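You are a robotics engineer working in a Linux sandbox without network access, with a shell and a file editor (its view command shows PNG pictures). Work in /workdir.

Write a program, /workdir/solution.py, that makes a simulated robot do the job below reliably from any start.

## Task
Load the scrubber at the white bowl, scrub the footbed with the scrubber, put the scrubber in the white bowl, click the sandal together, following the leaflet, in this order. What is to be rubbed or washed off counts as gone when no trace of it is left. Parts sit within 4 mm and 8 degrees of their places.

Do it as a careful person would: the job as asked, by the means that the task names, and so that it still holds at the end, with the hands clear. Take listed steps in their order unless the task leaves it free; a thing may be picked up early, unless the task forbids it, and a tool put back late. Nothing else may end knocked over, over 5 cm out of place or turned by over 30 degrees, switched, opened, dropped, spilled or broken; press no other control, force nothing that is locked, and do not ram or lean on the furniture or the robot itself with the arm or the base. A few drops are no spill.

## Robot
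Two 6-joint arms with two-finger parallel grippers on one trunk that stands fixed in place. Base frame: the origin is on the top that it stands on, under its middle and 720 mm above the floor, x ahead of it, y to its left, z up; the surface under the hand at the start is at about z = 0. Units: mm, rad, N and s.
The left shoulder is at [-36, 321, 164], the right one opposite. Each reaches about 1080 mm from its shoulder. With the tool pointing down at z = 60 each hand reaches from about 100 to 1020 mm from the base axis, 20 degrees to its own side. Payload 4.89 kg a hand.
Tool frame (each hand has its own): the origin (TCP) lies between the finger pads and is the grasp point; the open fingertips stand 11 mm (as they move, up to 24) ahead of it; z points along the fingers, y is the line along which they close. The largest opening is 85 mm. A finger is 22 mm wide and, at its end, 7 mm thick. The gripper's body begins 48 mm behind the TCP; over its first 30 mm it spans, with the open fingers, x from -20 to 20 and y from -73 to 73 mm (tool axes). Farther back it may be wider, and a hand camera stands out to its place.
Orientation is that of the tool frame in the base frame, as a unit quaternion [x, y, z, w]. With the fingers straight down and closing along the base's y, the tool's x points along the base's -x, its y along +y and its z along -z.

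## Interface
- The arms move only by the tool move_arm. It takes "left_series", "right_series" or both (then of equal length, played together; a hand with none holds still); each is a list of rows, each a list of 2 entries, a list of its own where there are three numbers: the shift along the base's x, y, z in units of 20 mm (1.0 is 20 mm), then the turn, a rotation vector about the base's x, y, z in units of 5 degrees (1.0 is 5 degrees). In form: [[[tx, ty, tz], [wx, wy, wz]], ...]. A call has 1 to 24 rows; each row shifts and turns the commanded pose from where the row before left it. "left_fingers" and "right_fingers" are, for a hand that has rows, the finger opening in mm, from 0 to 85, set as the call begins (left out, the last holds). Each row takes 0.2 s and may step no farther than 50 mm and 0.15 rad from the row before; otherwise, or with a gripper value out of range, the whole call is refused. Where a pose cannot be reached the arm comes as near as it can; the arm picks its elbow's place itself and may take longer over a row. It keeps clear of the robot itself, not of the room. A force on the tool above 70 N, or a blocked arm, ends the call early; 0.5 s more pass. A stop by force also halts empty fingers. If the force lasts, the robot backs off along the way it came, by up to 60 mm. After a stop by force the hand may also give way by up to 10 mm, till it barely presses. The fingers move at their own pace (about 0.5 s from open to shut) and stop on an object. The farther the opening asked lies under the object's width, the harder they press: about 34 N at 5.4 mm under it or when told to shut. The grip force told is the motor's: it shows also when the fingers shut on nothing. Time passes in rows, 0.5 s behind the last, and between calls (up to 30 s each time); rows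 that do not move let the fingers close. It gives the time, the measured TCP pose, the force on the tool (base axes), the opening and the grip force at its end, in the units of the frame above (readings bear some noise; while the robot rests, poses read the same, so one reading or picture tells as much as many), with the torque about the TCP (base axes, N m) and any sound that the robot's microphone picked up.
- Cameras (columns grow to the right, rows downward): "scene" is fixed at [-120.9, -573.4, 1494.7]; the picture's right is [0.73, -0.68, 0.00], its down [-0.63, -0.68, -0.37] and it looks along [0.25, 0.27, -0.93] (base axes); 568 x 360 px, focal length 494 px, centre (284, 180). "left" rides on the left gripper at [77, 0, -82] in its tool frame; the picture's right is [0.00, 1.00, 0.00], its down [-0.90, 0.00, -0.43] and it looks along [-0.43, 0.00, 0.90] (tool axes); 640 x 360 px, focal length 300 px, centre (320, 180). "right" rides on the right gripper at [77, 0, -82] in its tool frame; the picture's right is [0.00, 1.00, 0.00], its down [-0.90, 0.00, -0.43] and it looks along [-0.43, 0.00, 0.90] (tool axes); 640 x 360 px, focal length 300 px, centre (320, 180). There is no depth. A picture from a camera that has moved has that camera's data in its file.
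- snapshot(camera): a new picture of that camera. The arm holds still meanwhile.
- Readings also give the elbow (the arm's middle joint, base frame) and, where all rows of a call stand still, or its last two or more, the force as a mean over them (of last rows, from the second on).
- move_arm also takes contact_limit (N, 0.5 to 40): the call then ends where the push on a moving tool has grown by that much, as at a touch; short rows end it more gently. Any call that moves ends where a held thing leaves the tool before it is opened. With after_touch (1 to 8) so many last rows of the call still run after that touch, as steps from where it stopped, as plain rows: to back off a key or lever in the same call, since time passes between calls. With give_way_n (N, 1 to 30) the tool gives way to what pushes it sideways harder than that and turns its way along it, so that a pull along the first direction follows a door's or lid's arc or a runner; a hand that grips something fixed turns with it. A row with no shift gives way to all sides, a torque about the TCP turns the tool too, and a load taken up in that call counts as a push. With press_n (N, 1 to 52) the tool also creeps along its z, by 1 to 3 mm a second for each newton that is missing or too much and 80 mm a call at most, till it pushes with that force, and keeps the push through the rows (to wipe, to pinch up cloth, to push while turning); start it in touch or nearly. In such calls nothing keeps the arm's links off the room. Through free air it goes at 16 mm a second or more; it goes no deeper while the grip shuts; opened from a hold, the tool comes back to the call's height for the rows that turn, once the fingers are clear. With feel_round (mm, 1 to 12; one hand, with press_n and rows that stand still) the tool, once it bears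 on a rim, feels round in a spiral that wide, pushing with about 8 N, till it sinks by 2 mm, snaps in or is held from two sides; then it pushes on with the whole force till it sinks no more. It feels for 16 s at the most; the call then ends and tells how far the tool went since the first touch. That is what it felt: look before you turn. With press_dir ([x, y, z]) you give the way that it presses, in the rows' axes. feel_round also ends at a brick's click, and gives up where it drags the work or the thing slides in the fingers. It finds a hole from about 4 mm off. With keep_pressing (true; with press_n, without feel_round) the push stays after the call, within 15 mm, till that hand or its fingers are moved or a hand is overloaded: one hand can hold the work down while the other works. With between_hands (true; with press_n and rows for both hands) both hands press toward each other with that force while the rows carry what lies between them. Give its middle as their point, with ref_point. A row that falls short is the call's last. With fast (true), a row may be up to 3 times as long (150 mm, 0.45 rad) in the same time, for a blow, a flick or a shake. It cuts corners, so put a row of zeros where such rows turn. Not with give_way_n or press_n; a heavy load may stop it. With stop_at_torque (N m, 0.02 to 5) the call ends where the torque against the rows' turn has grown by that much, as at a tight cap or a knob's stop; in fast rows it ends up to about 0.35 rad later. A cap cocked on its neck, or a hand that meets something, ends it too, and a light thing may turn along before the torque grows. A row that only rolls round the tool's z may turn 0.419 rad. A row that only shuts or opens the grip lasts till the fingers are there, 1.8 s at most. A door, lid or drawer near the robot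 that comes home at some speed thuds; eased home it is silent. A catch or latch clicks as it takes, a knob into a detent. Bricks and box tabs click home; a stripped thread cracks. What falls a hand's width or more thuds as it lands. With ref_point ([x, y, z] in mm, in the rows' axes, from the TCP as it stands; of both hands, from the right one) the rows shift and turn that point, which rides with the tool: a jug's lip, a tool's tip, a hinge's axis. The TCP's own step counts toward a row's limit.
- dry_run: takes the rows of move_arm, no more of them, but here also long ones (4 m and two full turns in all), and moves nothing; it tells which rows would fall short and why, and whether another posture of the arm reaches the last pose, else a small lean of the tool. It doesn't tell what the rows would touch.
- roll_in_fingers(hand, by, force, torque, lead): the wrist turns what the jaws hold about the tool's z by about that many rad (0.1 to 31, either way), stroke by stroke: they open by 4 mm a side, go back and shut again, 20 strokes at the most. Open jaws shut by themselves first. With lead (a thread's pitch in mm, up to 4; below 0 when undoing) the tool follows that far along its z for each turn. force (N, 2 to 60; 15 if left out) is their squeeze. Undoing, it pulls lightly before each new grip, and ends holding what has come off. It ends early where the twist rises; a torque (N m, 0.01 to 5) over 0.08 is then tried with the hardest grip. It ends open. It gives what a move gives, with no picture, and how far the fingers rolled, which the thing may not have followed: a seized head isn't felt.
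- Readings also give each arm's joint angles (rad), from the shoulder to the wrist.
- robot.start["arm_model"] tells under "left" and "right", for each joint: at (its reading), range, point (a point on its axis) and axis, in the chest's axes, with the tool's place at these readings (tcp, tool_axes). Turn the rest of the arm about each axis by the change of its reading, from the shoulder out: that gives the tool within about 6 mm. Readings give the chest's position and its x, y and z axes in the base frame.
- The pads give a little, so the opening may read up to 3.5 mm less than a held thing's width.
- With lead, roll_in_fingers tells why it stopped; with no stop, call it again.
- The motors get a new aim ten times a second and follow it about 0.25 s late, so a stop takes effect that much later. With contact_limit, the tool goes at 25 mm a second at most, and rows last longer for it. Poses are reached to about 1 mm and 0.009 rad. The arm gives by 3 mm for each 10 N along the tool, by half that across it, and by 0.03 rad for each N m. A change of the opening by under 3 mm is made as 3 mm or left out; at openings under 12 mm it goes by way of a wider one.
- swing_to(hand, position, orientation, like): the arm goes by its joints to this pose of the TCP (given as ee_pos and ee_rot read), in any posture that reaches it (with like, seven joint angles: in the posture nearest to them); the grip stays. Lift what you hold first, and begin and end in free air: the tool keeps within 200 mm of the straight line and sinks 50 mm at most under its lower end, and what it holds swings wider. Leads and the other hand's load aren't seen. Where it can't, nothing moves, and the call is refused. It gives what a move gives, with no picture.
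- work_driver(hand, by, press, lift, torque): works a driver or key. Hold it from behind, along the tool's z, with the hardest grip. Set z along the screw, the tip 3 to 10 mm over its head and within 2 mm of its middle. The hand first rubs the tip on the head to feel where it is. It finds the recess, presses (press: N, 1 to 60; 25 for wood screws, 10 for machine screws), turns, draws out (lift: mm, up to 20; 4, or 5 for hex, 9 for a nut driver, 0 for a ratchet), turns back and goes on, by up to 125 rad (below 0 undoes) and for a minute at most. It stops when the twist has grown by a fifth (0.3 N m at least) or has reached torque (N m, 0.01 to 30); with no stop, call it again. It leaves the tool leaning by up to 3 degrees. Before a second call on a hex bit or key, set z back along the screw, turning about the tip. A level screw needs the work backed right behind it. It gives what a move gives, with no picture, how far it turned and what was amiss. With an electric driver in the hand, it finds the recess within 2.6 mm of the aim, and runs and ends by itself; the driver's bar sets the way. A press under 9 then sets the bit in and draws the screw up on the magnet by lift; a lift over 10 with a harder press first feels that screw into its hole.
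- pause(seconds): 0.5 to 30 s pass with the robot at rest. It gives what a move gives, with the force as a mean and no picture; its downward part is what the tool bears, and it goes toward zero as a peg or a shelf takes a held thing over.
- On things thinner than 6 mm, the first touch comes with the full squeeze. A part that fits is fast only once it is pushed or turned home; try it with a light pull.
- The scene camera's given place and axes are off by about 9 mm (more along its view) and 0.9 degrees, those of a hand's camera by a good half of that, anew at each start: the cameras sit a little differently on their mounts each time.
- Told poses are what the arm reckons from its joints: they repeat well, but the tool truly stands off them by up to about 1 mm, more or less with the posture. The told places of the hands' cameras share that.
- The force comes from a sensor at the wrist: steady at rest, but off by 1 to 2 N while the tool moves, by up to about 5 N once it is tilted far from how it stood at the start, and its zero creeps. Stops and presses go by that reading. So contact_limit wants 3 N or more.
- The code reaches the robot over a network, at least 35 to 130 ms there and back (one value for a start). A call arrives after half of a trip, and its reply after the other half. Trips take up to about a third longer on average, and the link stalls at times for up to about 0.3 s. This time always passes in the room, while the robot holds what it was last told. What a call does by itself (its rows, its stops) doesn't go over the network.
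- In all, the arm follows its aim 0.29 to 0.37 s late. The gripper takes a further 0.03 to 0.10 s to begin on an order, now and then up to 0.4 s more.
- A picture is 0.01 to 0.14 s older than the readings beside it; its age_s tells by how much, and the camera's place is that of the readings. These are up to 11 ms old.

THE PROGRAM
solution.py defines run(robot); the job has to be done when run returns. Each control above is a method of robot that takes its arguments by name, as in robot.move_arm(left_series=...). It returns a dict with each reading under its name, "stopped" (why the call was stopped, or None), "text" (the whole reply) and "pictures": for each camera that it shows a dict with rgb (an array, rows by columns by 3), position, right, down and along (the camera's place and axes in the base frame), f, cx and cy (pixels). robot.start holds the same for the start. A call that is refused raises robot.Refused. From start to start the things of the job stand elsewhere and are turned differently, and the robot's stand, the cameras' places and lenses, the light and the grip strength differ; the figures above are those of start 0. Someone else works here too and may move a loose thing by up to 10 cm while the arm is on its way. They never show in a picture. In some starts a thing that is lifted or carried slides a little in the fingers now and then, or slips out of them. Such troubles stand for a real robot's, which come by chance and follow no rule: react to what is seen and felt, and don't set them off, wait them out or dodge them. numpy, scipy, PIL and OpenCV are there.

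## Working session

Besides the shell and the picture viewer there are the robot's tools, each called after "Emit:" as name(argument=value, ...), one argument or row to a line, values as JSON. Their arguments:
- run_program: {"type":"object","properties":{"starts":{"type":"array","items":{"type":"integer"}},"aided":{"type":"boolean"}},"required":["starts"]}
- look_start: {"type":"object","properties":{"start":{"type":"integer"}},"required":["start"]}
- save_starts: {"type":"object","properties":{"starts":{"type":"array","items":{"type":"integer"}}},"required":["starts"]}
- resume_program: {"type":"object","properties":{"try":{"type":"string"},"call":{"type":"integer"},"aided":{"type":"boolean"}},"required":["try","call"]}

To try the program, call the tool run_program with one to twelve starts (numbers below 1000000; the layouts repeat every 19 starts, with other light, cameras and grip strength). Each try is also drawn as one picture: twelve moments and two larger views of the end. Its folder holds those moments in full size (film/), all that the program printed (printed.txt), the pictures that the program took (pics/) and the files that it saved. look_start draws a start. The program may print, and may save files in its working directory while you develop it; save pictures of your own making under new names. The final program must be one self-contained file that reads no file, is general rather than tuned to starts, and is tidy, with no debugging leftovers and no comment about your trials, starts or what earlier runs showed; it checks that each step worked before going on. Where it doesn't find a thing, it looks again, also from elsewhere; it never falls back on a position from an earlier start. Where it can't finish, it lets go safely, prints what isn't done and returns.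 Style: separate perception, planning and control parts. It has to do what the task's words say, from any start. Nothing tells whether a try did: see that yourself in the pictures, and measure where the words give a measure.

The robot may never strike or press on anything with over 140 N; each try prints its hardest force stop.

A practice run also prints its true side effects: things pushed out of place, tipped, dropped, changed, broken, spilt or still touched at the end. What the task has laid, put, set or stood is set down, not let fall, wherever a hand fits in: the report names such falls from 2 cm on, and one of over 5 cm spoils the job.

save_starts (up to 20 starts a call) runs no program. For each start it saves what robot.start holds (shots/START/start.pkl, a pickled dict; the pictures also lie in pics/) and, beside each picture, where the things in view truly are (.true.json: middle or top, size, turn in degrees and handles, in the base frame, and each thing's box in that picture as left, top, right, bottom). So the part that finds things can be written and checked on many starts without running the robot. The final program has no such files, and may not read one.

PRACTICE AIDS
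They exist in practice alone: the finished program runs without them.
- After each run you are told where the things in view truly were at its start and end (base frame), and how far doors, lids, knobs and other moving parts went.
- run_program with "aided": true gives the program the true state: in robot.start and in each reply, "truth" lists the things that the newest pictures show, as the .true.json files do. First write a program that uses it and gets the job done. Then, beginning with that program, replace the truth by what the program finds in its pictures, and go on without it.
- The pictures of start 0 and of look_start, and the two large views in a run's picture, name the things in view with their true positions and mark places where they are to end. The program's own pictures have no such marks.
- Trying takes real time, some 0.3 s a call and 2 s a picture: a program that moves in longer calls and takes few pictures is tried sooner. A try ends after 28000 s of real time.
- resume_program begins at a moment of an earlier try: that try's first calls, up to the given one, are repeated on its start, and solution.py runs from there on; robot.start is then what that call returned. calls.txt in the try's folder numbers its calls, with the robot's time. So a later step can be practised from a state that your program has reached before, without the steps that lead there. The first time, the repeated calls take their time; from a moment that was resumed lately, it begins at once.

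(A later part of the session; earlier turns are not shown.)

```bash
cd /workdir; cat src/f_job.py
```

```text
PARKED = {"left": hand_pose((330, 280, 420)), "right": hand_pose((120, -220, 700))}

# The first look round: for each picture the spot on the table, the distance, the yaw and the slant.
SURVEY = {
    "right": [((380, -390), 340, 0, 0), ((380, -370), 300, -90, 20), ((390, -350), 300, 0, 30),
              ((400, -330), 300, 45, 40), ((370, -340), 300, 100, 15), ((280, -90), 330, 90, 25),
              ((270, -70), 330, 0, 5)],
    "left": [((290, 200), 380, 0, 5), ((300, 170), 330, -60, 30), ((280, -80), 350, 0, 5),
             ((380, -200), 300, -150, 15), ((340, -300), 300, -90, 35), ((340, -300), 320, 0, 15),
             ((340, -280), 300, 80, 10)],
}

# For each part: how deep it engages, the push that takes it home, whether it clicks there, and the
# offsets along and across the sole at which it is tried.
Fitting = collections.namedtuple("Fitting", "depth push clicks probes")
ROUND_ABOUT = [(0, 0), (0, 0), (0, 0), (0, 1.2), (0, -1.2), (1.2, 0), (-1.2, 0)]
FITTINGS = {**dict.fromkeys(PADS, Fitting(10, 8, False, ROUND_ABOUT)),
            FOOTBED: Fitting(8, 4, False, [(0, 0), (0, 0), (1.5, 0), (-1.5, 0)]),
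            **dict.fromkeys(STRAPS, Fitting(8, 26, True, ROUND_ABOUT)), BUCKLE: Fitting(6, 26, True, ROUND_ABOUT)}
LEAST_PASSES, MOST_PASSES = 2, 5


def trace(*words):
    pass


class Job:
    """The steps of the job, each checked and tried again where it fails."""

    def __init__(self, robot):
        self.arms = {side: Arm(robot, side) for side in ("left", "right")}
        self.arm = self.arms["left"]
        self.scene = Scene()
        self.scrubber_home, self.passes, self.failed_grips, self.doubts = None, 0, [], []
        self.probes = {part: itertools.cycle(fitting.probes) for part, fitting in FITTINGS.items()}

    def steps(self):
        mounts = [(f"put the {part.name} in", functools.partial(self.mount, part))
                  for part in (*PADS, FOOTBED, *STRAPS, BUCKLE)]
        return [("look round", self.survey), ("load the scrubber and scrub the footbed", self.clean),
                ("put the scrubber in the white bowl", self.put_scrubber_away), *mounts,
                ("look the sandal over", self.inspect)]

    def attempt(self, step, tries=8):
        for count in range(tries):
            try:
                if count:
                    self.back_off()
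                return step()
            except Setback as setback:
                print("Setback:", setback)
                if isinstance(setback, Dropped):
                    self.scene.lose(setback.thing, setback.pose)
        raise Unfinished("a step keeps failing")

    def finish(self):
        """Sets down whatever is still held and takes the hands away."""
        for side, arm in self.arms.items():
            for step in (self.put_aside, self.lower_and_let_go):
                if arm.load:
                    with contextlib.suppress(Unfinished):
                        self.attempt(lambda: (self.use(side), arm.load and step()), 2)
        with contextlib.suppress(Unfinished):
            self.attempt(self.park, 2)

    # --- Moving about -----------------------------------------------------------------

    def park(self):
        self.travel(at_height(self.arm.pose, max(self.arm.pose[2, 3], 260)))
        self.travel(PARKED[self.arm.side], FULL_OPENING)

    def use(self, side):
        """Parks the other arm, so that this one has the table to itself."""
        if self.arm.side != side:
            self.park()
            self.arm = self.arms[side]

    def travel(self, end, fingers=None):
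        """Goes to the pose above all that stands on the table; empty fingers are set on the way."""
        arm, scene = self.arm, self.scene
        load, fingers = (carry(arm.in_hand, arm.load.skin[::3]), None) if arm.load else (None, fingers)
        if max(gap(arm.pose, end)) < 1 and (fingers is None or abs(fingers - arm.opening) < 2):
            return
        obstacles = np.vstack([scene.obstacles(arm.load), [(0, 0, 50)]])
        opening = max(arm.opening, fingers or 0)
        try:
            arm.move(route(arm.reach, arm.pose, end, opening, obstacles, load), fingers)
        except OutOfReach:
            arm.move(route(arm.reach, arm.pose, end, opening, obstacles, load, 330.0))

    def back_off(self):
        arm = self.arm
        if arm.pose[2, 3] < 160:
            arm.call(straight(arm.pose, arm.reach.within(raised(arm.pose, 50)), 15.0))

    # --- Looking ----------------------------------------------------------------------

    def look_round(self, side):
        self.use(side)
        views = []
        for spot, distance, yaw, slant in SURVEY[side]:
            self.travel(viewpoint((*spot, 10), distance, yaw, slant), FULL_OPENING)
            views.append(self.arm.look())
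        return views

    def look_at(self, spot, distance, count):
        """Pictures of a spot from different sides."""
        arm, views = self.arm, []
        ends = viewpoints(arm.reach, spot, distance, self.scene.obstacles(arm.load), 130.0 if arm.load else 0.0)
        for end in filter(arm.can_reach, ends):
            self.travel(end, FULL_OPENING)
            views.append(arm.look())
            if len(views) == count:
                break
        return views

    def survey(self):
        scene, views, spots = self.scene, {}, []
        for side in ("right", "left"):
            views[side] = self.look_round(side)
            spots.append(calibrate(self.arm.camera, views[side]))
        scene.clutter = standing_clutter(np.vstack(spots))
        scene.find(CUP, views["right"], ((200, 480), (-720, -200)))
        for thing in (SOLE, FOOTBED, *PADS, *STRAPS, BUCKLE, BOWL, SCRUBBER):
            scene.find(thing, views["left" if thing in (BOWL, SCRUBBER) else "right"])
        lying = self.known(FOOTBED)
        scene.poses[BOARD] = shift(*lying[:2, 3], 0) @ turn(Z, bearing(lying[:3, 0])) @ BOARD_IN_FOOTBED
        loose = scene.obstacles(CUP, BOARD)[len(scene.clutter):]
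        scene.clutter = scene.clutter[KDTree(loose).query(scene.clutter)[0] > 12]

    def known(self, thing):
        if thing not in self.scene.poses:
            self.look_for(thing)
        return self.scene.poses[thing]

    def look_for(self, thing):
        """Finds a thing that is not where it was: first near that place, then on the whole table."""
        arm, scene = self.arm, self.scene
        last = scene.poses.get(thing, scene.fallen.get(thing))
        if last is not None:
            spot = carry(last, thing.middle) * (1, 1, 0)
            views = self.look_at(spot, 330, 4)
            if views and scene.find(thing, views, area_around(spot)):
                scene.review([part for part in scene.loose_parts_near(thing, 190) if part is not arm.load], views)
                return
        for side in [arm.side] + [side for side in self.arms if side != arm.side]:
            if not self.arms[side].load and scene.find(thing, self.look_round(side)):
                self.use(arm.side)
                return
        self.use(arm.side)
        raise Setback(f"the {thing.name} is not to be seen")

    def confirm(self, thing, views, leeway=RESTING, support=0.5):
        """Corrects a thing's pose, searching for it if need be; tells whether it was still about there."""
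        believed = self.scene.poses[thing]
        if not self.scene.follow(thing, views, leeway, support):
            self.look_for(thing)
        away, turned = misfit(thing, self.scene.poses[thing], believed)
        if away > 6 or turned > 8:
            print(f"The {thing.name} is not where it was.")
        return away <= 6 and turned <= 8

    def look_with_load(self):
        """Takes a picture and corrects from it how the load sits in the hand."""
        arm = self.arm
        view = arm.look()
        fit = fit_in_hand(arm.load, view, arm.in_hand, arm.grip.squash)
        trace("in hand", arm.load.name, fit)
        if is_clear(fit, 0.45):
            arm.in_hand = fit.pose
            view.held = arm.load, arm.in_hand
        return view

    # --- Taking and putting -----------------------------------------------------------

    def choose(self, thing, options, goals, sides, there):
        """The best transfer that an arm can carry out, or None."""
        for side in sides:
            arm, answers = self.arms[side], {}
            found = transfers(arm.reach, thing, self.scene.poses[thing], options, goals,
                              self.scene.obstacles(thing), there)
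            found.sort(key=lambda transfer: self.failures_at(transfer.pose @ transfer.grip.tool))
            if found:
                self.use(side)
            for transfer in found[:40]:
                for tool in (transfer.pose @ transfer.grip.tool, transfer.goal @ transfer.grip.tool):
                    key = tool.round(1).tobytes()
                    if key not in answers:
                        answers[key] = arm.can_reach(tool)
                    if not answers[key]:
                        break
                else:
                    return transfer
        return None

    def failures_at(self, tool):
        return sum(far < 8 and turned < 10 for far, turned in (gap(tool, failed) for failed in self.failed_grips))

    def take(self, thing, transfer):
        """Takes the thing; returns False if it turns out to have been moved."""
        arm, scene, grip = self.arm, self.scene, transfer.grip
        hover, opening = shift(APPROACH * transfer.approach) @ transfer.pose @ grip.tool, grip.opening
        self.travel(hover, opening)
        if not self.confirm(thing, [arm.look()]):
            return False
        self.travel(hover, opening)
        pose = min(variants(thing, scene.poses[thing]), key=lambda variant: gap(variant, transfer.pose)[1])
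        tool = pose @ grip.tool
        arm.line(shift(45 * transfer.approach) @ tool)
        if not arm.feel(tool @ shift(0, 0, grip.plunge)) or (inverse(tool) @ arm.pose)[2, 3] > -2:
            arm.set_fingers(grip.width - SQUEEZE)
        trace("grip", thing.name, tool, gap(arm.pose, tool)[0], arm.opening, arm.squeeze, arm.force)
        if arm.squeeze < LEAST_HOLD or arm.opening > grip.width + 3:
            self.failed_grips.append(tool)
            arm.set_fingers(opening)
            arm.line(hover, 20.0)
            self.look_for(thing)
            raise Setback(f"the fingers did not close on the {thing.name}")
        arm.hold(thing, grip, pose)
        arm.move([raised(arm.pose, height) for height in (3, 8, 16, 28, 45)])
        self.look_with_load()
        return True

    def fetch(self, thing, plan_goals, sides, prepare=None):
        """Ends with the thing in a hand that can bring it to a goal; lays it ready first if need be.

        Returns whether the thing was taken anew; prepare is then called beforehand with the tool's goal.
        """
        for side, arm in self.arms.items():
            if arm.load:
                self.use(side)
                if arm.load is thing and arm.grip in FINAL_GRIPS[thing] and arm.swivel() < 15:
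                    return False
                self.put_aside()
        for _ in range(5):
            self.known(thing)
            goals, there = plan_goals()
            transfer = self.choose(thing, FINAL_GRIPS[thing], goals, sides, there)
            if transfer is None:
                self.lay_ready(thing, sides)
                continue
            if prepare:
                prepare(transfer.goal @ transfer.grip.tool)
            if self.take(thing, transfer):
                return True
        raise Setback(f"the {thing.name} could not be taken")

    def places_for(self, thing, rests):
        """Goals at which a thing can wait for a better grip."""
        scene = self.scene
        if thing is SCRUBBER:
            home = shift(*self.scrubber_home[:2], 0)
            return [(0.0, home @ turn(Z, yaw) @ rest) for yaw in range(0, 360, 15) for rest in rests]
        return free_places(thing, scene.poses[BOARD], scene.obstacles(thing), rests)

    def lay_ready(self, thing, sides):
        """Brings a thing that lies badly to a free place, upright or else on its side, or clears a neighbour away."""
        scene = self.scene
        choices = [(thing, thing.rests[:1])]
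        if tilt_of(scene.poses[thing]) > 45:
            choices.append((thing, [rest for rest in thing.rests if abs(rest[2, 2]) < 0.5]))
        choices += [(part, part.rests[:1]) for part in scene.loose_parts_near(thing, 80) if part is not FOOTBED]
        for moved, rests in choices:
            goals, there = self.places_for(moved, rests), scene.obstacles(moved)
            transfer = self.choose(moved, HELPING_GRIPS[moved], goals, sides, there)
            if transfer:
                if self.take(moved, transfer):
                    self.set_down(transfer.goal)
                return
        self.look_for(thing)
        raise Setback(f"there is no way to take the {thing.name}")

    def put_aside(self):
        """Sets the load down on a free place."""
        arm, thing = self.arm, self.arm.load
        obstacles, ranked = self.scene.obstacles(thing), []
        for cost, goal in self.places_for(thing, thing.rests[:1]):
            ranked.append((cost + arm.reach.strain(goal @ inverse(arm.in_hand)), goal))
        for cost, goal in sorted(ranked, key=lambda entry: entry[0])[:60]:
            tool = goal @ inverse(arm.in_hand)
            if cost < NO_WAY and clearance(arm.reach, tool, arm.grip.release, obstacles) > 0 and arm.can_reach(tool):
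                return self.set_down(goal)
        return self.lower_and_let_go()

    def lower_and_let_go(self):
        arm, thing = self.arm, self.arm.load
        arm.feel(at_height(arm.pose, 10), 3.0)
        arm.let_go()
        self.scene.lose(thing, arm.pose @ arm.in_hand)
        arm.line(raised(arm.pose, 60), 15.0)

    def set_down(self, goal, margin=14):
        """Lowers the load to the goal, feeling its way over the last part, and lets go."""
        arm, thing = self.arm, self.arm.load
        self.travel(raised(goal, margin + 16) @ inverse(arm.in_hand))
        self.look_with_load()
        tool = goal @ inverse(arm.in_hand)
        arm.line(raised(tool, margin))
        arm.feel(raised(tool, -8), 3.0)
        trace("set down", thing.name, arm.pose[2, 3] - tool[2, 3], arm.force)
        if arm.pose[2, 3] > tool[2, 3] + 9:
            raise Setback(f"the {thing.name} met something on its way down")
        self.scene.place(thing, at_height(arm.pose @ arm.in_hand, goal[2, 3]))
        arm.let_go()
        arm.move([arm.pose @ shift(0, 0, -far) for far in (5, 12, 22, 35, 50, 65)])

    # --- Scrubbing --------------------------------------------------------------------

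    def upright_tools(self, place):
        """The tool poses that hold the scrubber upright at a place, the easiest first."""
        arm, obstacles = self.arm, self.scene.obstacles(SCRUBBER)
        tools = [shift(place) @ turn(Z, yaw) @ inverse(arm.in_hand) for yaw in range(0, 360, 15)]
        costs = [arm.reach.strain(tool) + gap(tool, arm.pose)[1] / 200 for tool in tools]
        return [tools[k] for k in np.argsort(costs)
                if costs[k] < NO_WAY and clearance(arm.reach, tools[k], arm.grip.release, obstacles) > 0.3]

    def over_bowl(self):
        """Brings the scrubber over the bowl; returns the pose at which it stands on the bowl's floor."""
        arm, scene = self.arm, self.scene
        for _ in range(3):
            floor = np.r_[self.known(BOWL)[:2, 3], BOWL_FLOOR]
            tool = next(filter(arm.can_reach, self.upright_tools(floor)), None)
            if tool is None:
                self.put_aside()
                break
            goal = tool @ arm.in_hand
            self.travel(stood_back(tool, 35, 85))
            if self.confirm(BOWL, [self.look_with_load()], (4, 4, 0.1, 0.02, 0.02, 0.02)):
                return pose_of(goal, np.r_[scene.poses[BOWL][:2, 3], BOWL_FLOOR])
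        raise Setback("the scrubber could not be brought to the bowl")

    def load_scrubber(self):
        arm = self.arm
        tool = self.over_bowl() @ inverse(arm.in_hand)
        self.travel(raised(tool, 72))
        arm.feel(raised(tool, -6), 3.0)
        trace("dip", arm.pose[2, 3] - tool[2, 3])
        if arm.pose[2, 3] > tool[2, 3] + 9:
            raise Setback("the scrubber did not reach the bottom of the bowl")
        soaking, dripping = [arm.pose] * 6, [raised(tool, 45)] * 6
        rising, leaving = straight(arm.pose, dripping[0], 10.0), straight(dripping[0], raised(tool, 75), 15.0)
        arm.move(soaking + rising + dripping + leaving)

    def scrubbing_goals(self):
        """Upright scrubber poses at the footbed's far end, the better the more its strokes follow the jaws."""
        footbed = self.known(FOOTBED)
        ends = carry(footbed, [(x, 0, FOOTBED_TOP) for x in (-SCRUB_END, SCRUB_END)])
        far = max(ends, key=lambda end: np.linalg.norm(end - self.arms["left"].reach.base))
        level = pose_of(turn(Z, bearing(footbed[:3, 0])), far)
        goals = [(abs(off) / 20, level @ turn(Z, yaw + off)) for yaw in (0, 180) for off in (0, 10, -10, 20, -20)]
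        return goals, self.scene.obstacles(SCRUBBER)

    def scrub(self, start, end):
        """One pass of crosswise strokes along the footbed."""
        arm, scene = self.arm, self.scene
        goals = self.scrubbing_goals()[0]
        goals.sort(key=lambda goal: goal[0] + arm.reach.strain(goal[1] @ arm.grip.tool))
        goal = next((goal for _, goal in goals if arm.can_reach(goal @ arm.grip.tool)), None)
        if goal is None:
            self.put_aside()
            raise Setback("the footbed is out of reach with this grip")

        def tool_at(point):
            return pose_of(goal, carry(scene.poses[FOOTBED], point)) @ inverse(arm.in_hand)

        points = strokes(start, end)
        self.travel(stood_back(tool_at((0, 0, FOOTBED_TOP)), 70, 100))
        if not self.confirm(FOOTBED, [self.look_with_load()], (4, 4, 0.3, 0.1, 0.1, 3)):
            raise Setback("the footbed was moved")
        first = tool_at(points[0])
        self.travel(raised(first, 14))
        if not arm.feel(raised(first, -10), 3.0):
            raise Setback("the scrubber did not touch the footbed")
        trace("touch", arm.pose[2, 3] - first[2, 3])
        for k in range(0, len(points), 24):
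            arm.move([at_height(tool_at(point), arm.pose[2, 3]) for point in points[k:k + 24]],
                     press_n=5, press_dir=[0, 0, -1])
        trace("scrub", arm.pose[:3, 3], arm.force)
        arm.line(raised(arm.pose, 40), 15.0)
        self.look_with_load()

    def looks_clean(self):
        """Whether pictures from two sides show the whole footbed and no dirt on it."""
        self.use("right")
        views = self.look_at(carry(self.known(FOOTBED), (0, 0, FOOTBED_TOP)), 230, 2)
        self.confirm(FOOTBED, views)
        spots, seen = dirt_spots(views, self.scene.poses[FOOTBED])
        trace("dirt", len(spots), seen * 100, *([spots.mean(axis=0)] if len(spots) else []))
        return len(spots) < 4 and seen > 0.95

    def clean(self):
        """Loads the scrubber and scrubs, two times at least, till the pictures show no dirt."""
        if self.scrubber_home is None:
            self.scrubber_home = self.known(SCRUBBER)[:3, 3] * (1, 1, 0)
        while self.passes < LEAST_PASSES or not self.looks_clean():
            if self.passes == MOST_PASSES:
                self.doubts.append("get the last marks off the footbed")
                return
            self.fetch(SCRUBBER, self.scrubbing_goals, ["left"])
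            self.load_scrubber()
            way = (-1) ** self.passes
            self.scrub(-way * SCRUB_END, way * SCRUB_END)
            self.passes += 1

    def put_scrubber_away(self):
        def goals():
            floor = shift(*self.known(BOWL)[:2, 3], BOWL_FLOOR)
            return [(0.0, floor @ turn(Z, yaw)) for yaw in range(0, 360, 15)], self.scene.obstacles(SCRUBBER)

        def is_in_bowl():
            self.use("left")
            views = self.look_at(self.known(BOWL)[:3, 3], 330, 1)
            return any(shows_in_bowl(view, self.scene.poses[BOWL]) for view in views)

        if not self.arms["left"].load and is_in_bowl():
            return
        self.fetch(SCRUBBER, goals, ["left"])
        self.set_down(self.over_bowl(), 66)
        if not is_in_bowl():
            self.scene.lose(SCRUBBER, self.scene.poses[SCRUBBER])
            raise Setback("the scrubber does not show in the bowl")

    # --- Assembly ---------------------------------------------------------------------

    def seats(self, part):
        seat = self.known(SOLE) @ SEATS[part][0]
        return [seat @ alike for alike in part.alike if alike[2, 2] > 0]

    def mount(self, part):
        scene = self.scene

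        def goals():
            seats, there = self.seats(part), scene.obstacles(part)
            return [(0.0, seat) for seat in seats], there[np.linalg.norm(there - seats[0][:3, 3], axis=1) > 75]

        if part is NARROW_STRAP and not self.arm.load and tilt_of(self.known(WIDE_STRAP)) > 45:
            self.lay_ready(WIDE_STRAP, ["right", "left"])
        if self.arm.load or FITTINGS[part].clicks or not self.is_home(part, self.known(part)):
            sides = ["left", "right"] if part is FOOTBED else ["right", "left"]
            self.insert(part, self.fetch(part, goals, sides, self.locate_sole))
        self.check_seat(part)

    def seat_tool(self, part):
        """The tool pose that has the held part in its seat."""
        arm = self.arm
        tools = [seat @ inverse(arm.in_hand) for seat in self.seats(part)]
        return min(tools, key=lambda tool: arm.reach.strain(tool) + gap(tool, arm.pose)[1] / 100)

    def locate_sole(self, tool):
        """Locates the sole from both sides of a tool pose over it, where the arm's errors are much the same."""
        views = []
        for along in (55, -55):
            self.travel(shift(along * unit(tool[:3, 1] * (1, 1, 0))) @ raised(tool, 65), FULL_OPENING)
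            views.append(self.look_with_load() if self.arm.load else self.arm.look())
        if not self.confirm(SOLE, views, FLAT, 0.42):
            raise Setback("the sole was moved")

    def line_up(self, part):
        """Brings the held part just above its seat and checks that the sole is still there."""
        self.travel(raised(self.seat_tool(part), FITTINGS[part].depth + 16))
        view = self.look_with_load() if part in (*PADS, BUCKLE) else self.arm.look()
        if not self.confirm(SOLE, [view], UNMOVED, 0.32):
            raise Setback("the sole was moved")

    def insert(self, part, located):
        """Pushes the held part home and lets go; if it does not go in, sets it down for a new grip."""
        arm, scene, fitting = self.arm, self.scene, FITTINGS[part]
        for again in (False, True) if arm.can_reach(self.seat_tool(part)) else ():
            if again or not located:
                self.locate_sole(self.seat_tool(part))
            self.line_up(part)
            tool = shift(scene.poses[SOLE][:3, :2] @ next(self.probes[part])) @ self.seat_tool(part)
            self.travel(raised(tool, fitting.depth + 16))
            arm.line(raised(tool, fitting.depth + 12), 5.0)
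            arm.snapped = False
            arm.feel(raised(tool, -6))
            trace("felt", (arm.pose[:3, 3] - tool[:3, 3]) @ scene.poses[SOLE][:3, :3], arm.force, arm.snapped)
            reached = arm.press(fitting.push)
            trace("pressed", (reached[:3, 3] - tool[:3, 3]) @ scene.poses[SOLE][:3, :3], arm.force, arm.snapped)
            if arm.snapped or (not fitting.clicks and reached[2, 3] < tool[2, 3] + 0.6 * fitting.depth):
                scene.place(part, tool @ arm.in_hand)
                arm.let_go()
                arm.move([raised(arm.pose, height) for height in (5, 12, 22, 45, 75)])
                return
            arm.line(raised(tool, fitting.depth + 16), 6.0)
        if part is FOOTBED:
            self.lower_and_let_go()
        else:
            self.put_aside()
        raise Setback(f"the {part.name} did not go home")

    def is_home(self, part, pose, slack=1.0):
        """Whether the pose is within 4 mm and 8 degrees of the part's seat, times the slack."""
        away, turned = misfit(part, pose, self.seats(part)[0])
        trace("seated", part.name, away, turned)
        return away < 4 * slack and turned < 8 * slack

    def sits(self, part, views, slack=1.0):
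        """Whether the views show the part in its seat."""
        return self.scene.follow(part, views, support=0.3) and self.is_home(part, self.scene.poses[part], slack)

    def look_at_sandal(self):
        """Pictures of the sandal from three sides, taken anew if it has been moved."""
        for _ in range(2):
            views = self.look_at(carry(self.known(SOLE), (0, 0, SOLE_TOP)), 260, 3)
            if self.confirm(SOLE, views, FLAT, 0.42):
                break
        return views

    def check_seat(self, part):
        """Looks whether the part sits in its seat now that the hand has let go, and again if in doubt."""
        scene, views = self.scene, [self.arm.look()]
        scene.follow(SOLE, views, FLAT)
        if not self.sits(part, views):
            views = self.look_at_sandal()
            scene.place(part, min(self.seats(part), key=lambda seat: gap(seat, scene.poses[part])[1]))
            if not self.sits(part, views, 2.0 if FITTINGS[part].clicks else 1.0):
                scene.lose(part, scene.poses[part])
                raise Setback(f"the {part.name} does not sit in its seat")
        scene.mounted.append(part)

    def inspect(self):
        """A last look at the sandal, with the hands clear of it."""
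        views = self.look_at_sandal()
        self.doubts += [f"seat the {part.name}" for part in (FOOTBED, *STRAPS, BUCKLE) if not self.sits(part, views)]


def run(robot):
    job = Job(robot)
    steps = job.steps()
    try:
        while steps:
            job.attempt(steps[0][1])
            print("Done:", steps.pop(0)[0])
    except Exception as error:
        print("Giving up:", repr(error))
    job.finish()
    undone = job.doubts + [name for name, _ in steps]
    print("Not done: " + "; ".join(undone) if undone else "The job is done.")
```

```bash
cd /workdir; grep -n -i -E "footbed|felt|pressed|Setback|seated" runs/027_start208/log.txt | head -60; cat dev/cfg.py; cat dev/devrun.py
```

```text
3: 45/13  find footbed True [sup 0.87 n956 (239.8 -339.1 17.1 | 1.5 -0.3 -93.1)] 
21: 74/17  follow footbed True [sup 0.77 n149 (238.8 -340.3 16.9 | 1.5 -0.3 -93.1)] moved 1.6 0.0
31:100/20  follow footbed True [sup 0.78 n152 (238.8 -342.2 16.6 | 1.5 -0.3 -93.2)] moved 1.9 0.0
37:121/23  follow footbed True [sup 0.94 n466 (241.4 -339.1 16.5 | 0.0 0.0 -92.8)] moved 4.1 1.6
39:121/23  PRINT Done: load the scrubber and scrub the footbed
46:142/26  seated green pad 363.9 38.7
54:168/31  felt [0.5, -0.2, 6.9] [-0.5, 0.2, -1.1] False
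55:170/31  pressed [0.2, -0.2, -0.2] [-0.3, -0.1, 0.0] False
58:174/32  seated green pad 1.1 0.7
60:174/32  seated orange pad 358.5 76.4
68:197/37  felt [-0.4, -0.5, 0.5] [-0.2, -0.2, 0.9] False
69:199/37  pressed [-0.5, -0.5, 0.4] [0.3, 0.2, 0.8] False
72:203/38  seated orange pad 0.8 0.2
74:203/38  seated blue pad 361.0 1.6
82:226/43  felt [-0.3, -0.3, 0.2] [0.8, 0.0, 0.7] False
83:229/43  pressed [-0.3, -0.3, 0.2] [0.5, -0.3, 0.7] False
86:233/44  seated blue pad 0.5 0.0
88:233/44  seated footbed 255.5 103.6
90:247/47  follow footbed True [sup 0.93 n255 (240.6 -340.3 16.4 | -0.0 -0.0 -92.9)] moved 1.4 0.1
91:250/47  grip footbed (242.4 -306.3 39.5 | -180.0 0.0 87.1) 0.3 48.5 15.3 [0.1, 0.7, 1.1]
92:253/48  in hand footbed [sup 0.54 n174 (-33.8 -0.0 18.7 | 180.0 0.1 -179.9) sq0.16]
95:259/49  felt [-1.2, 0.0, 9.1] [0.6, 0.4, 0.1] False
96:261/49  pressed [-0.8, 0.2, 9.0] [0.8, 1.2, 1.9] False
97:265/50  in hand footbed [sup 0.36 n180 (-33.8 -0.0 18.9 | 180.0 0.1 -179.9) sq0.20]
98:268/51  in hand footbed [sup 0.35 n179 (-33.8 -0.0 19.7 | 180.0 0.1 -179.9) sq0.20]
102:273/52  felt [-0.4, 0.6, 9.4] [0.5, 0.4, 0.3] False
103:274/52  pressed [-0.4, 0.6, 9.4] [-0.2, 1.1, 2.3] False
105:278/52  PRINT Setback: the footbed did not go home
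106:295/56  find footbed True [sup 0.97 n733 (230.5 -81.6 27.0 | 0.2 -2.0 163.7)] 
107:295/56  seated footbed 6.2 2.0
109:306/59  follow footbed True [sup 1.00 n218 (231.0 -82.5 27.2 | -0.4 -2.2 163.7)] moved 1.0 0.6
110:309/59  grip footbed (264.4 -92.4 49.1 | 179.6 -2.2 163.7) 0.3 48.5 15.2 [0.7, 0.1, 0.1]
111:312/60  in hand footbed [sup 0.73 n170 (33.9 0.0 24.5 | 179.9 0.0 0.0) sq0.12]
114:319/61  felt [-0.1, 0.2, 0.1] [0.5, 0.4, -1.5] False
115:321/61  pressed [-0.2, 0.2, -0.1] [0.2, 0.5, -0.2] False
117:325/62  follow footbed True [sup 0.97 n213 (234.3 -83.6 22.6 | -0.0 -0.0 163.4)] moved 1.1 0.1
118:325/62  seated footbed 0.7 0.1
119:325/62  PRINT Done: put the footbed in
126:350/67  felt [0.2, -0.7, 6.8] [1.1, -0.2, -0.5] False
128:353/67  pressed [-0.3, -0.5, 0.3] [1.0, 0.3, -2.1] True
131:357/68  seated narrow strap 2.4 0.2
139:380/73  felt [0.2, 0.5, -0.0] [1.0, 0.0, 0.2] False
141:383/73  pressed [0.0, 0.3, -1.3] [1.1, 0.2, 0.2] True
144:387/74  seated wide strap 1.2 0.3
153:411/79  felt [0.2, 0.1, 1.2] [0.7, -0.4, -1.4] True
154:414/79  pressed [-0.1, -0.4, -0.5] [0.8, 0.2, -2.7] True
157:418/80  seated buckle 1.5 0.2
160:430/83  follow footbed True [sup 0.85 n418 (234.0 -82.3 23.0 | 0.0 -0.0 163.6)] moved 0.4 0.0
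161:430/83  seated footbed 0.5 0.1
163:430/83  seated narrow strap 1.0 0.4
165:430/83  seated wide strap 1.0 0.1
167:430/83  seated buckle 1.2 0.1
SKIP=[]
MAXSB=6
A=['scrub']; S=['pad','put the footbed','strap','buckle','over']
STARTS=[126,130]
QUEUE=[(A,[('orange pad','end',1),('narrow strap','mid',1),('buckle','end',1)]),
(S,[('scrubber','end',1)]),
]
"""development wrapper: records all replies and traces"""
import sys,pickle,time,traceback,builtins
sys.path.insert(0,'/workdir/dev')
import numpy as np, lib, rep
class DevCap(BaseException): pass
class Rec:
    def __init__(s,robot): s.r=robot; s.start=robot.start; s.Refused=robot.Refused; s.log=[]; s.truth={}; s.n=0; s.pics=0; s.note(robot.start)
    def note(s,d):
        for t in d.get('truth',[]) or []: s.truth[t['name']]=t
    def __getattr__(s,name):
        def f(**k):
            d=getattr(s.r,name)(**k); s.log.append((name,k,d)); s.note(d); s.n+=1; s.pics+=name=='snapshot'
            if name=='move_arm' and (d['stopped'] or 'heard' in d['text'] or 'short' in d['text']):
                out('   ~',[l[:110] for l in d['text'].split('\n') if l.startswith(('stopped','heard')) or 'short' in l])
            return d
        return f
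def fmt(a):
    if isinstance(a,lib.Fit): return f'[sup {a.support:.2f} n{a.seen} {fmt(a.pose)}'+(f' sq{a.squash:.2f}]' if abs(a.squash)>.002 else ']')
    if isinstance(a,lib.View): return 'view'
    if isinstance(a,np.ndarray) and a.shape==(4,4): return '('+' '.join(f'{x:.1f}' for x in a[:3,3])+' | '+' '.join(f'{x:.1f}' for x in lib.Rotation.from_matrix(a[:3,:3]).as_euler('xyz',degrees=True))+')'
    if isinstance(a,np.ndarray): return str(a.round(1).tolist())
    if isinstance(a,float): return f'{a:.1f}'
    return str(a)
REC=None; F=None
def out(*w):
    F.write(f'{REC.n:3d}/{REC.pics-1:<3d} '+' '.join(fmt(a) for a in w)+'\n'); F.flush()
def hook(rec,f):
    global REC,F
    REC,F=rec,f
    lib.trace=out
    def pr(*w):
        if str(w[0]).startswith('Giving'): out(traceback.format_exc())
        out('PRINT',*w)
        if str(w[0]).startswith('Setback'):
            import cfg; rec.sb=rec.__dict__.get('sb',0)+1
            if rec.sb>cfg.MAXSB: builtins.print(*w); raise DevCap('dev cap')
        if not str(w[0]).startswith('Done'): builtins.print(*w)
    lib.print=pr
    o=lib.is_clear
    for name in('find','follow'):
        def wrap(fn,name=name):
            def g(self,thing,*a,**k):
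                seen=[]; lib.is_clear=lambda fit,s:(seen.append(fit),o(fit,s))[1]
                before=self.poses.get(thing); t=time.process_time()
                try: r=fn(self,thing,*a,**k)
                finally: lib.is_clear=o
                out(name,thing.name,r,seen[-1],'' if before is None else 'moved %.1f %.1f'%lib.gap(before,seen[-1].pose)); return r
            return g
        setattr(lib.Scene,name,wrap(getattr(lib.Scene,name)))
def run(robot,main=None):
    if not {'left','right'}<=set(robot.start.get('pictures') or {}):
        st=dict(rep.load(22,132)[0]); st.update(robot.start); st['pictures']={h:robot.snapshot(camera=h)['pictures'][h] for h in('left','right')}
        robot.start.update(st)
    rec=Rec(robot); hook(rec,open('log.txt','w')); t=time.time()
    import cfg
    import os
    faults=[]
    for i,(skip,fl) in enumerate(getattr(cfg,'QUEUE',[])):
        if len(cfg.STARTS)>i and np.abs(np.subtract(rep.load(22,cfg.STARTS[i])[0]['pictures']['scene']['position'],robot.start['pictures']['scene']['position'])).max()>.01: continue
        try: os.mkdir(f'/workdir/dev/queue/{i}')
        except FileExistsError: continue
        cfg.SKIP=skip; faults=list(fl); print('FAULTS',fl); out('FAULTS',skip,fl); break
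    call=lib.Arm.call; count={}
    def faulty(self,poses,fingers=None,**o):
        T=self.load
        if T and not o:
            far=lib.gap(self.pose,poses[-1])[0]>100
            for f in faults:
                if f[0]!=T.name: continue
                if f[1]=='lift' and len(poses)==1 or f[1] in('mid','end') and far:
                    count[f]=count.get(f,0)+1
                    if count[f]<f[2]: continue
                    faults.remove(f); out('INJECT',f)
                    if far: call(self,poses[:len(poses)//2+1] if f[1]=='mid' else poses)
                    self.load=None; call(self,[self.pose]*4,self.grip.width+14); self.load=T
                    return call(self,[self.pose]*4,self.grip.width-7.5)
        return call(self,poses,fingers,**o)
    lib.Arm.call=faulty
    steps=lib.Job.steps
    lib.Job.steps=lambda self:[s for s in steps(self) if not any(w in s[0] for w in cfg.SKIP)]
    try: (main or lib.run)(rec)
    except BaseException: out(traceback.format_exc()); print(traceback.format_exc()[-500:])
    out('real',time.time()-t,'cpu',time.process_time())
    pickle.dump((rec.start,rec.log),open('replies.pkl','wb'))
```

```bash
cd /workdir; cat dev/rep.py; cat dev/cases.py | head -80; cat dev/pics.py; tail -50 runs/027_start126/log.txt
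```

```text
import pickle,sys,glob
sys.path.insert(0,'/workdir/dev')
import numpy as np
def load(n,s=None):
    d=sorted(glob.glob(f'/workdir/runs/{int(n):03d}_start{"*" if s is None else s}'))[0]
    return pickle.load(open(d+'/replies.pkl','rb'))
if __name__=='__main__':
    n,_,s=sys.argv[1].partition(':')
    st,log=load(n,s or None)
    for k in range(int(sys.argv[2]),min(len(log),int(sys.argv[3]))+1):
        name,kw,d=log[k-1]
        side='left' if 'left_series' in kw else 'right'
        if name=='move_arm':
            print(k,name,len(kw[side+'_series']),{a:b for a,b in kw.items() if 'series' not in a},d[side+'_ee_pos'],'F',d[side+'_contact_force'],'w',d[side+'_grip_width'],d[side+'_gripper_force'],d['stopped'])
        elif name=='dry_run': print(k,name,d['text'][:400])
        else: print(k,name)
def views(n,s=None):
    """all views of a recorded run, with calibrated cameras"""
    import lib
    st,log=load(n,s); cams={h:lib.Camera(lib.pose_of(lib.Rotation.from_quat(st[h+'_ee_rot']).as_matrix(),st[h+'_ee_pos']),st['pictures'][h]) for h in('left','right')}; W=[]; op={h:st[h+'_grip_width'] for h in cams}
    for k,(name,kw,d) in enumerate(log):
        if name=='snapshot':
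            h=kw['camera']; v=lib.View(cams[h],d['pictures'][h],op[h]); v.hand=h; v.call=k+1; v.truth={t['name']:t for t in d.get('truth',[]) or []}; W.append(v)
        elif 'left_grip_width' in d: op={h:d[h+'_grip_width'] for h in cams}
    import os
    f=f'/workdir/dev/cal_{n}_{s}.pkl'
    if not os.path.exists(f):
        for h in cams: lib.calibrate(cams[h],[w for w in W if w.hand==h][:7])
        pickle.dump({h:(c.correction,c.grey) for h,c in cams.items()},open(f,'wb'))
    for h,c in pickle.load(open(f,'rb')).items(): cams[h].correction,cams[h].grey=c
    return W
import sys,pickle; sys.path.insert(0,'/workdir/dev')
from data import *; import rep, lib
from devrun import fmt
BY={t.name:t for t in (*TN,CUP,BOARD)}
def cases(n,s):
    W=rep.views(n,s)
    for c in pickle.load(open(f'/workdir/dev/cases_{n}_{s}.pkl','rb')):
        sc=Scene(); sc.poses={BY[k]:p for k,p in c['poses'].items()}; sc.mounted=[BY[k] for k in c['mounted']]
        V=[]
        for i,h in c['views']:
            v=copy.copy(W[i]); v.held=h and (BY[h[0]],h[1]); v.i=i; V.append(v)
        c.update(scene=sc,V=V,T=BY[c['thing']]); yield c
"""views from the pictures of an unaided try"""
import sys,glob,json,os,pickle; sys.path.insert(0,'/workdir/dev')
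from cases import *
def pics(n,s):
    d=f'/workdir/runs/{n:03d}_start{s}/pics/'; W=[]; cams={}
    for f in sorted(glob.glob(d+'*.json')):
        h=f[:-5].split('_')[-1]
        if h not in('left','right') or f.endswith('.true.json'): continue
        p=json.load(open(f)); p['rgb']=cv2.imread(f[:-4]+'png')[...,::-1].copy()
        if h not in cams: cams[h]=Camera(told_pose(p)@inverse(MOUNT),p); continue
        v=View(cams[h],p,85.); v.hand=h; v.call=int(os.path.basename(f)[:3]); W.append(v)
    for h in cams: cams[h].spots=calibrate(cams[h],[w for w in W if w.hand==h][:7])
    return W
def P(x,y,z,a,b,c): return pose_of(Rotation.from_euler('xyz',(a,b,c),degrees=True).as_matrix(),(x,y,z))
st,_=rep.load(22,132)
R={s:Reach(np.add(st['chest position'],st['arm_model'][s]['point'][0]),1 if s=='left' else -1) for s in('left','right')}
def surveyed(W):
    sc=Scene(); sc.clutter=standing_clutter(np.vstack([W[0].camera.spots,W[7].camera.spots]))
    sc.find(CUP,W[:7],((200,480),(-720,-200)))
    for t in (SOLE,FOOTBED,*PADS,*STRAPS,BUCKLE): sc.find(t,W[:7])
    lying=sc.poses[FOOTBED]; sc.poses[BOARD]=shift(*lying[:2,3],0)@turn(Z,bearing(lying[:3,0]))@BOARD_IN_FOOTBED
    loose=sc.obstacles(CUP,BOARD)[len(sc.clutter):]; sc.clutter=sc.clutter[KDTree(loose).query(sc.clutter)[0]>12]
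    return sc
def helping(sc,thing,rests=None):
    t=time.time(); goals=free_places(thing,sc.poses[BOARD],sc.obstacles(thing),rests or thing.rests[:1])
    f=transfers(R['right'],thing,sc.poses[thing],HELPING_GRIPS[thing],goals,sc.obstacles(thing),sc.obstacles(thing))
    print(thing.name,len(goals),len(f),round(time.time()-t,1),[(round(x.cost,1),round(x.grip.width),fmt(x.pose@x.grip.tool),fmt(x.goal@x.grip.tool)) for x in f[:1]])
215/48  INJECT ('narrow strap', 'mid', 1)
218/48  PRINT Setback: the narrow strap slipped out of the fingers
235/52  find narrow strap True [sup 0.56 n464 (320.8 -133.9 15.4 | 175.1 88.7 114.7)] 
235/52  follow wide strap True [sup 0.95 n523 (408.7 -267.1 9.1 | 0.0 0.0 87.4)] moved 0.6 0.5
251/56  find narrow strap True [sup 0.54 n458 (320.9 -133.9 15.1 | 143.8 87.1 83.4)] moved 0.4 1.9
251/56  follow wide strap True [sup 0.95 n549 (408.9 -266.9 9.1 | 0.0 0.0 87.4)] moved 0.2 0.0
251/56  PRINT Setback: there is no way to take the narrow strap
267/60  find narrow strap True [sup 0.57 n455 (321.2 -134.1 15.0 | 150.6 87.5 90.2)] moved 0.3 0.5
267/60  follow wide strap True [sup 0.94 n542 (409.1 -267.1 9.0 | 0.0 0.0 87.4)] moved 0.3 0.1
267/60  PRINT Setback: there is no way to take the narrow strap
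283/64  find narrow strap True [sup 0.55 n468 (321.1 -133.9 14.6 | 150.7 87.8 90.3)] moved 0.4 0.3
283/64  follow wide strap True [sup 0.95 n538 (409.1 -267.2 8.8 | 0.0 0.0 87.4)] moved 0.2 0.0
283/64  PRINT Setback: there is no way to take the narrow strap
299/68  find narrow strap True [sup 0.57 n455 (320.9 -133.9 15.1 | 151.7 88.0 91.1)] moved 0.5 0.2
299/68  follow wide strap True [sup 0.94 n540 (408.8 -267.1 9.1 | 0.0 0.0 87.4)] moved 0.4 0.1
299/68  PRINT Setback: there is no way to take the narrow strap
315/72  find narrow strap True [sup 0.55 n460 (320.9 -133.9 14.9 | 137.0 87.3 76.4)] moved 0.2 0.9
315/72  follow wide strap True [sup 0.94 n541 (409.0 -267.1 8.7 | 0.0 0.0 87.4)] moved 0.4 0.1
315/72  PRINT Setback: there is no way to take the narrow strap
315/72  Traceback (most recent call last):
  File "/workdir/dev/lib.py", line 1468, in attempt
    return step()
  File "/workdir/dev/lib.py", line 1859, in mount
    self.insert(part, self.fetch(part, goals, sides, self.locate_sole))
                      ~~~~~~~~~~^^^^^^^^^^^^^^^^^^^^^^^^^^^^^^^^^^^^^^
  File "/workdir/dev/lib.py", line 1659, in fetch
    self.lay_ready(thing, sides)
    ~~~~~~~~~~~~~~^^^^^^^^^^^^^^
  File "/workdir/dev/lib.py", line 1690, in lay_ready
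    raise Setback(f"there is no way to take the {thing.name}")
lib.Setback: there is no way to take the narrow strap

During handling of the above exception, another exception occurred:

Traceback (most recent call last):
  File "/workdir/dev/devrun.py", line 81, in run
    try: (main or lib.run)(rec)
         ~~~~~~~~~~~~~~~~~^^^^^
  File "/workdir/dev/lib.py", line 1952, in run
    job.attempt(steps[0][1])
    ~~~~~~~~~~~^^^^^^^^^^^^^
  File "/workdir/dev/lib.py", line 1470, in attempt
    print("Setback:", setback)
    ~~~~~^^^^^^^^^^^^^^^^^^^^^
  File "/workdir/dev/devrun.py", line 36, in pr
    if rec.sb>cfg.MAXSB: builtins.print(*w); raise DevCap('dev cap')
                                             ^^^^^^^^^^^^^^^^^^^^^^^
devrun.DevCap: dev cap

315/72  real 687.5 cpu 60.0
```

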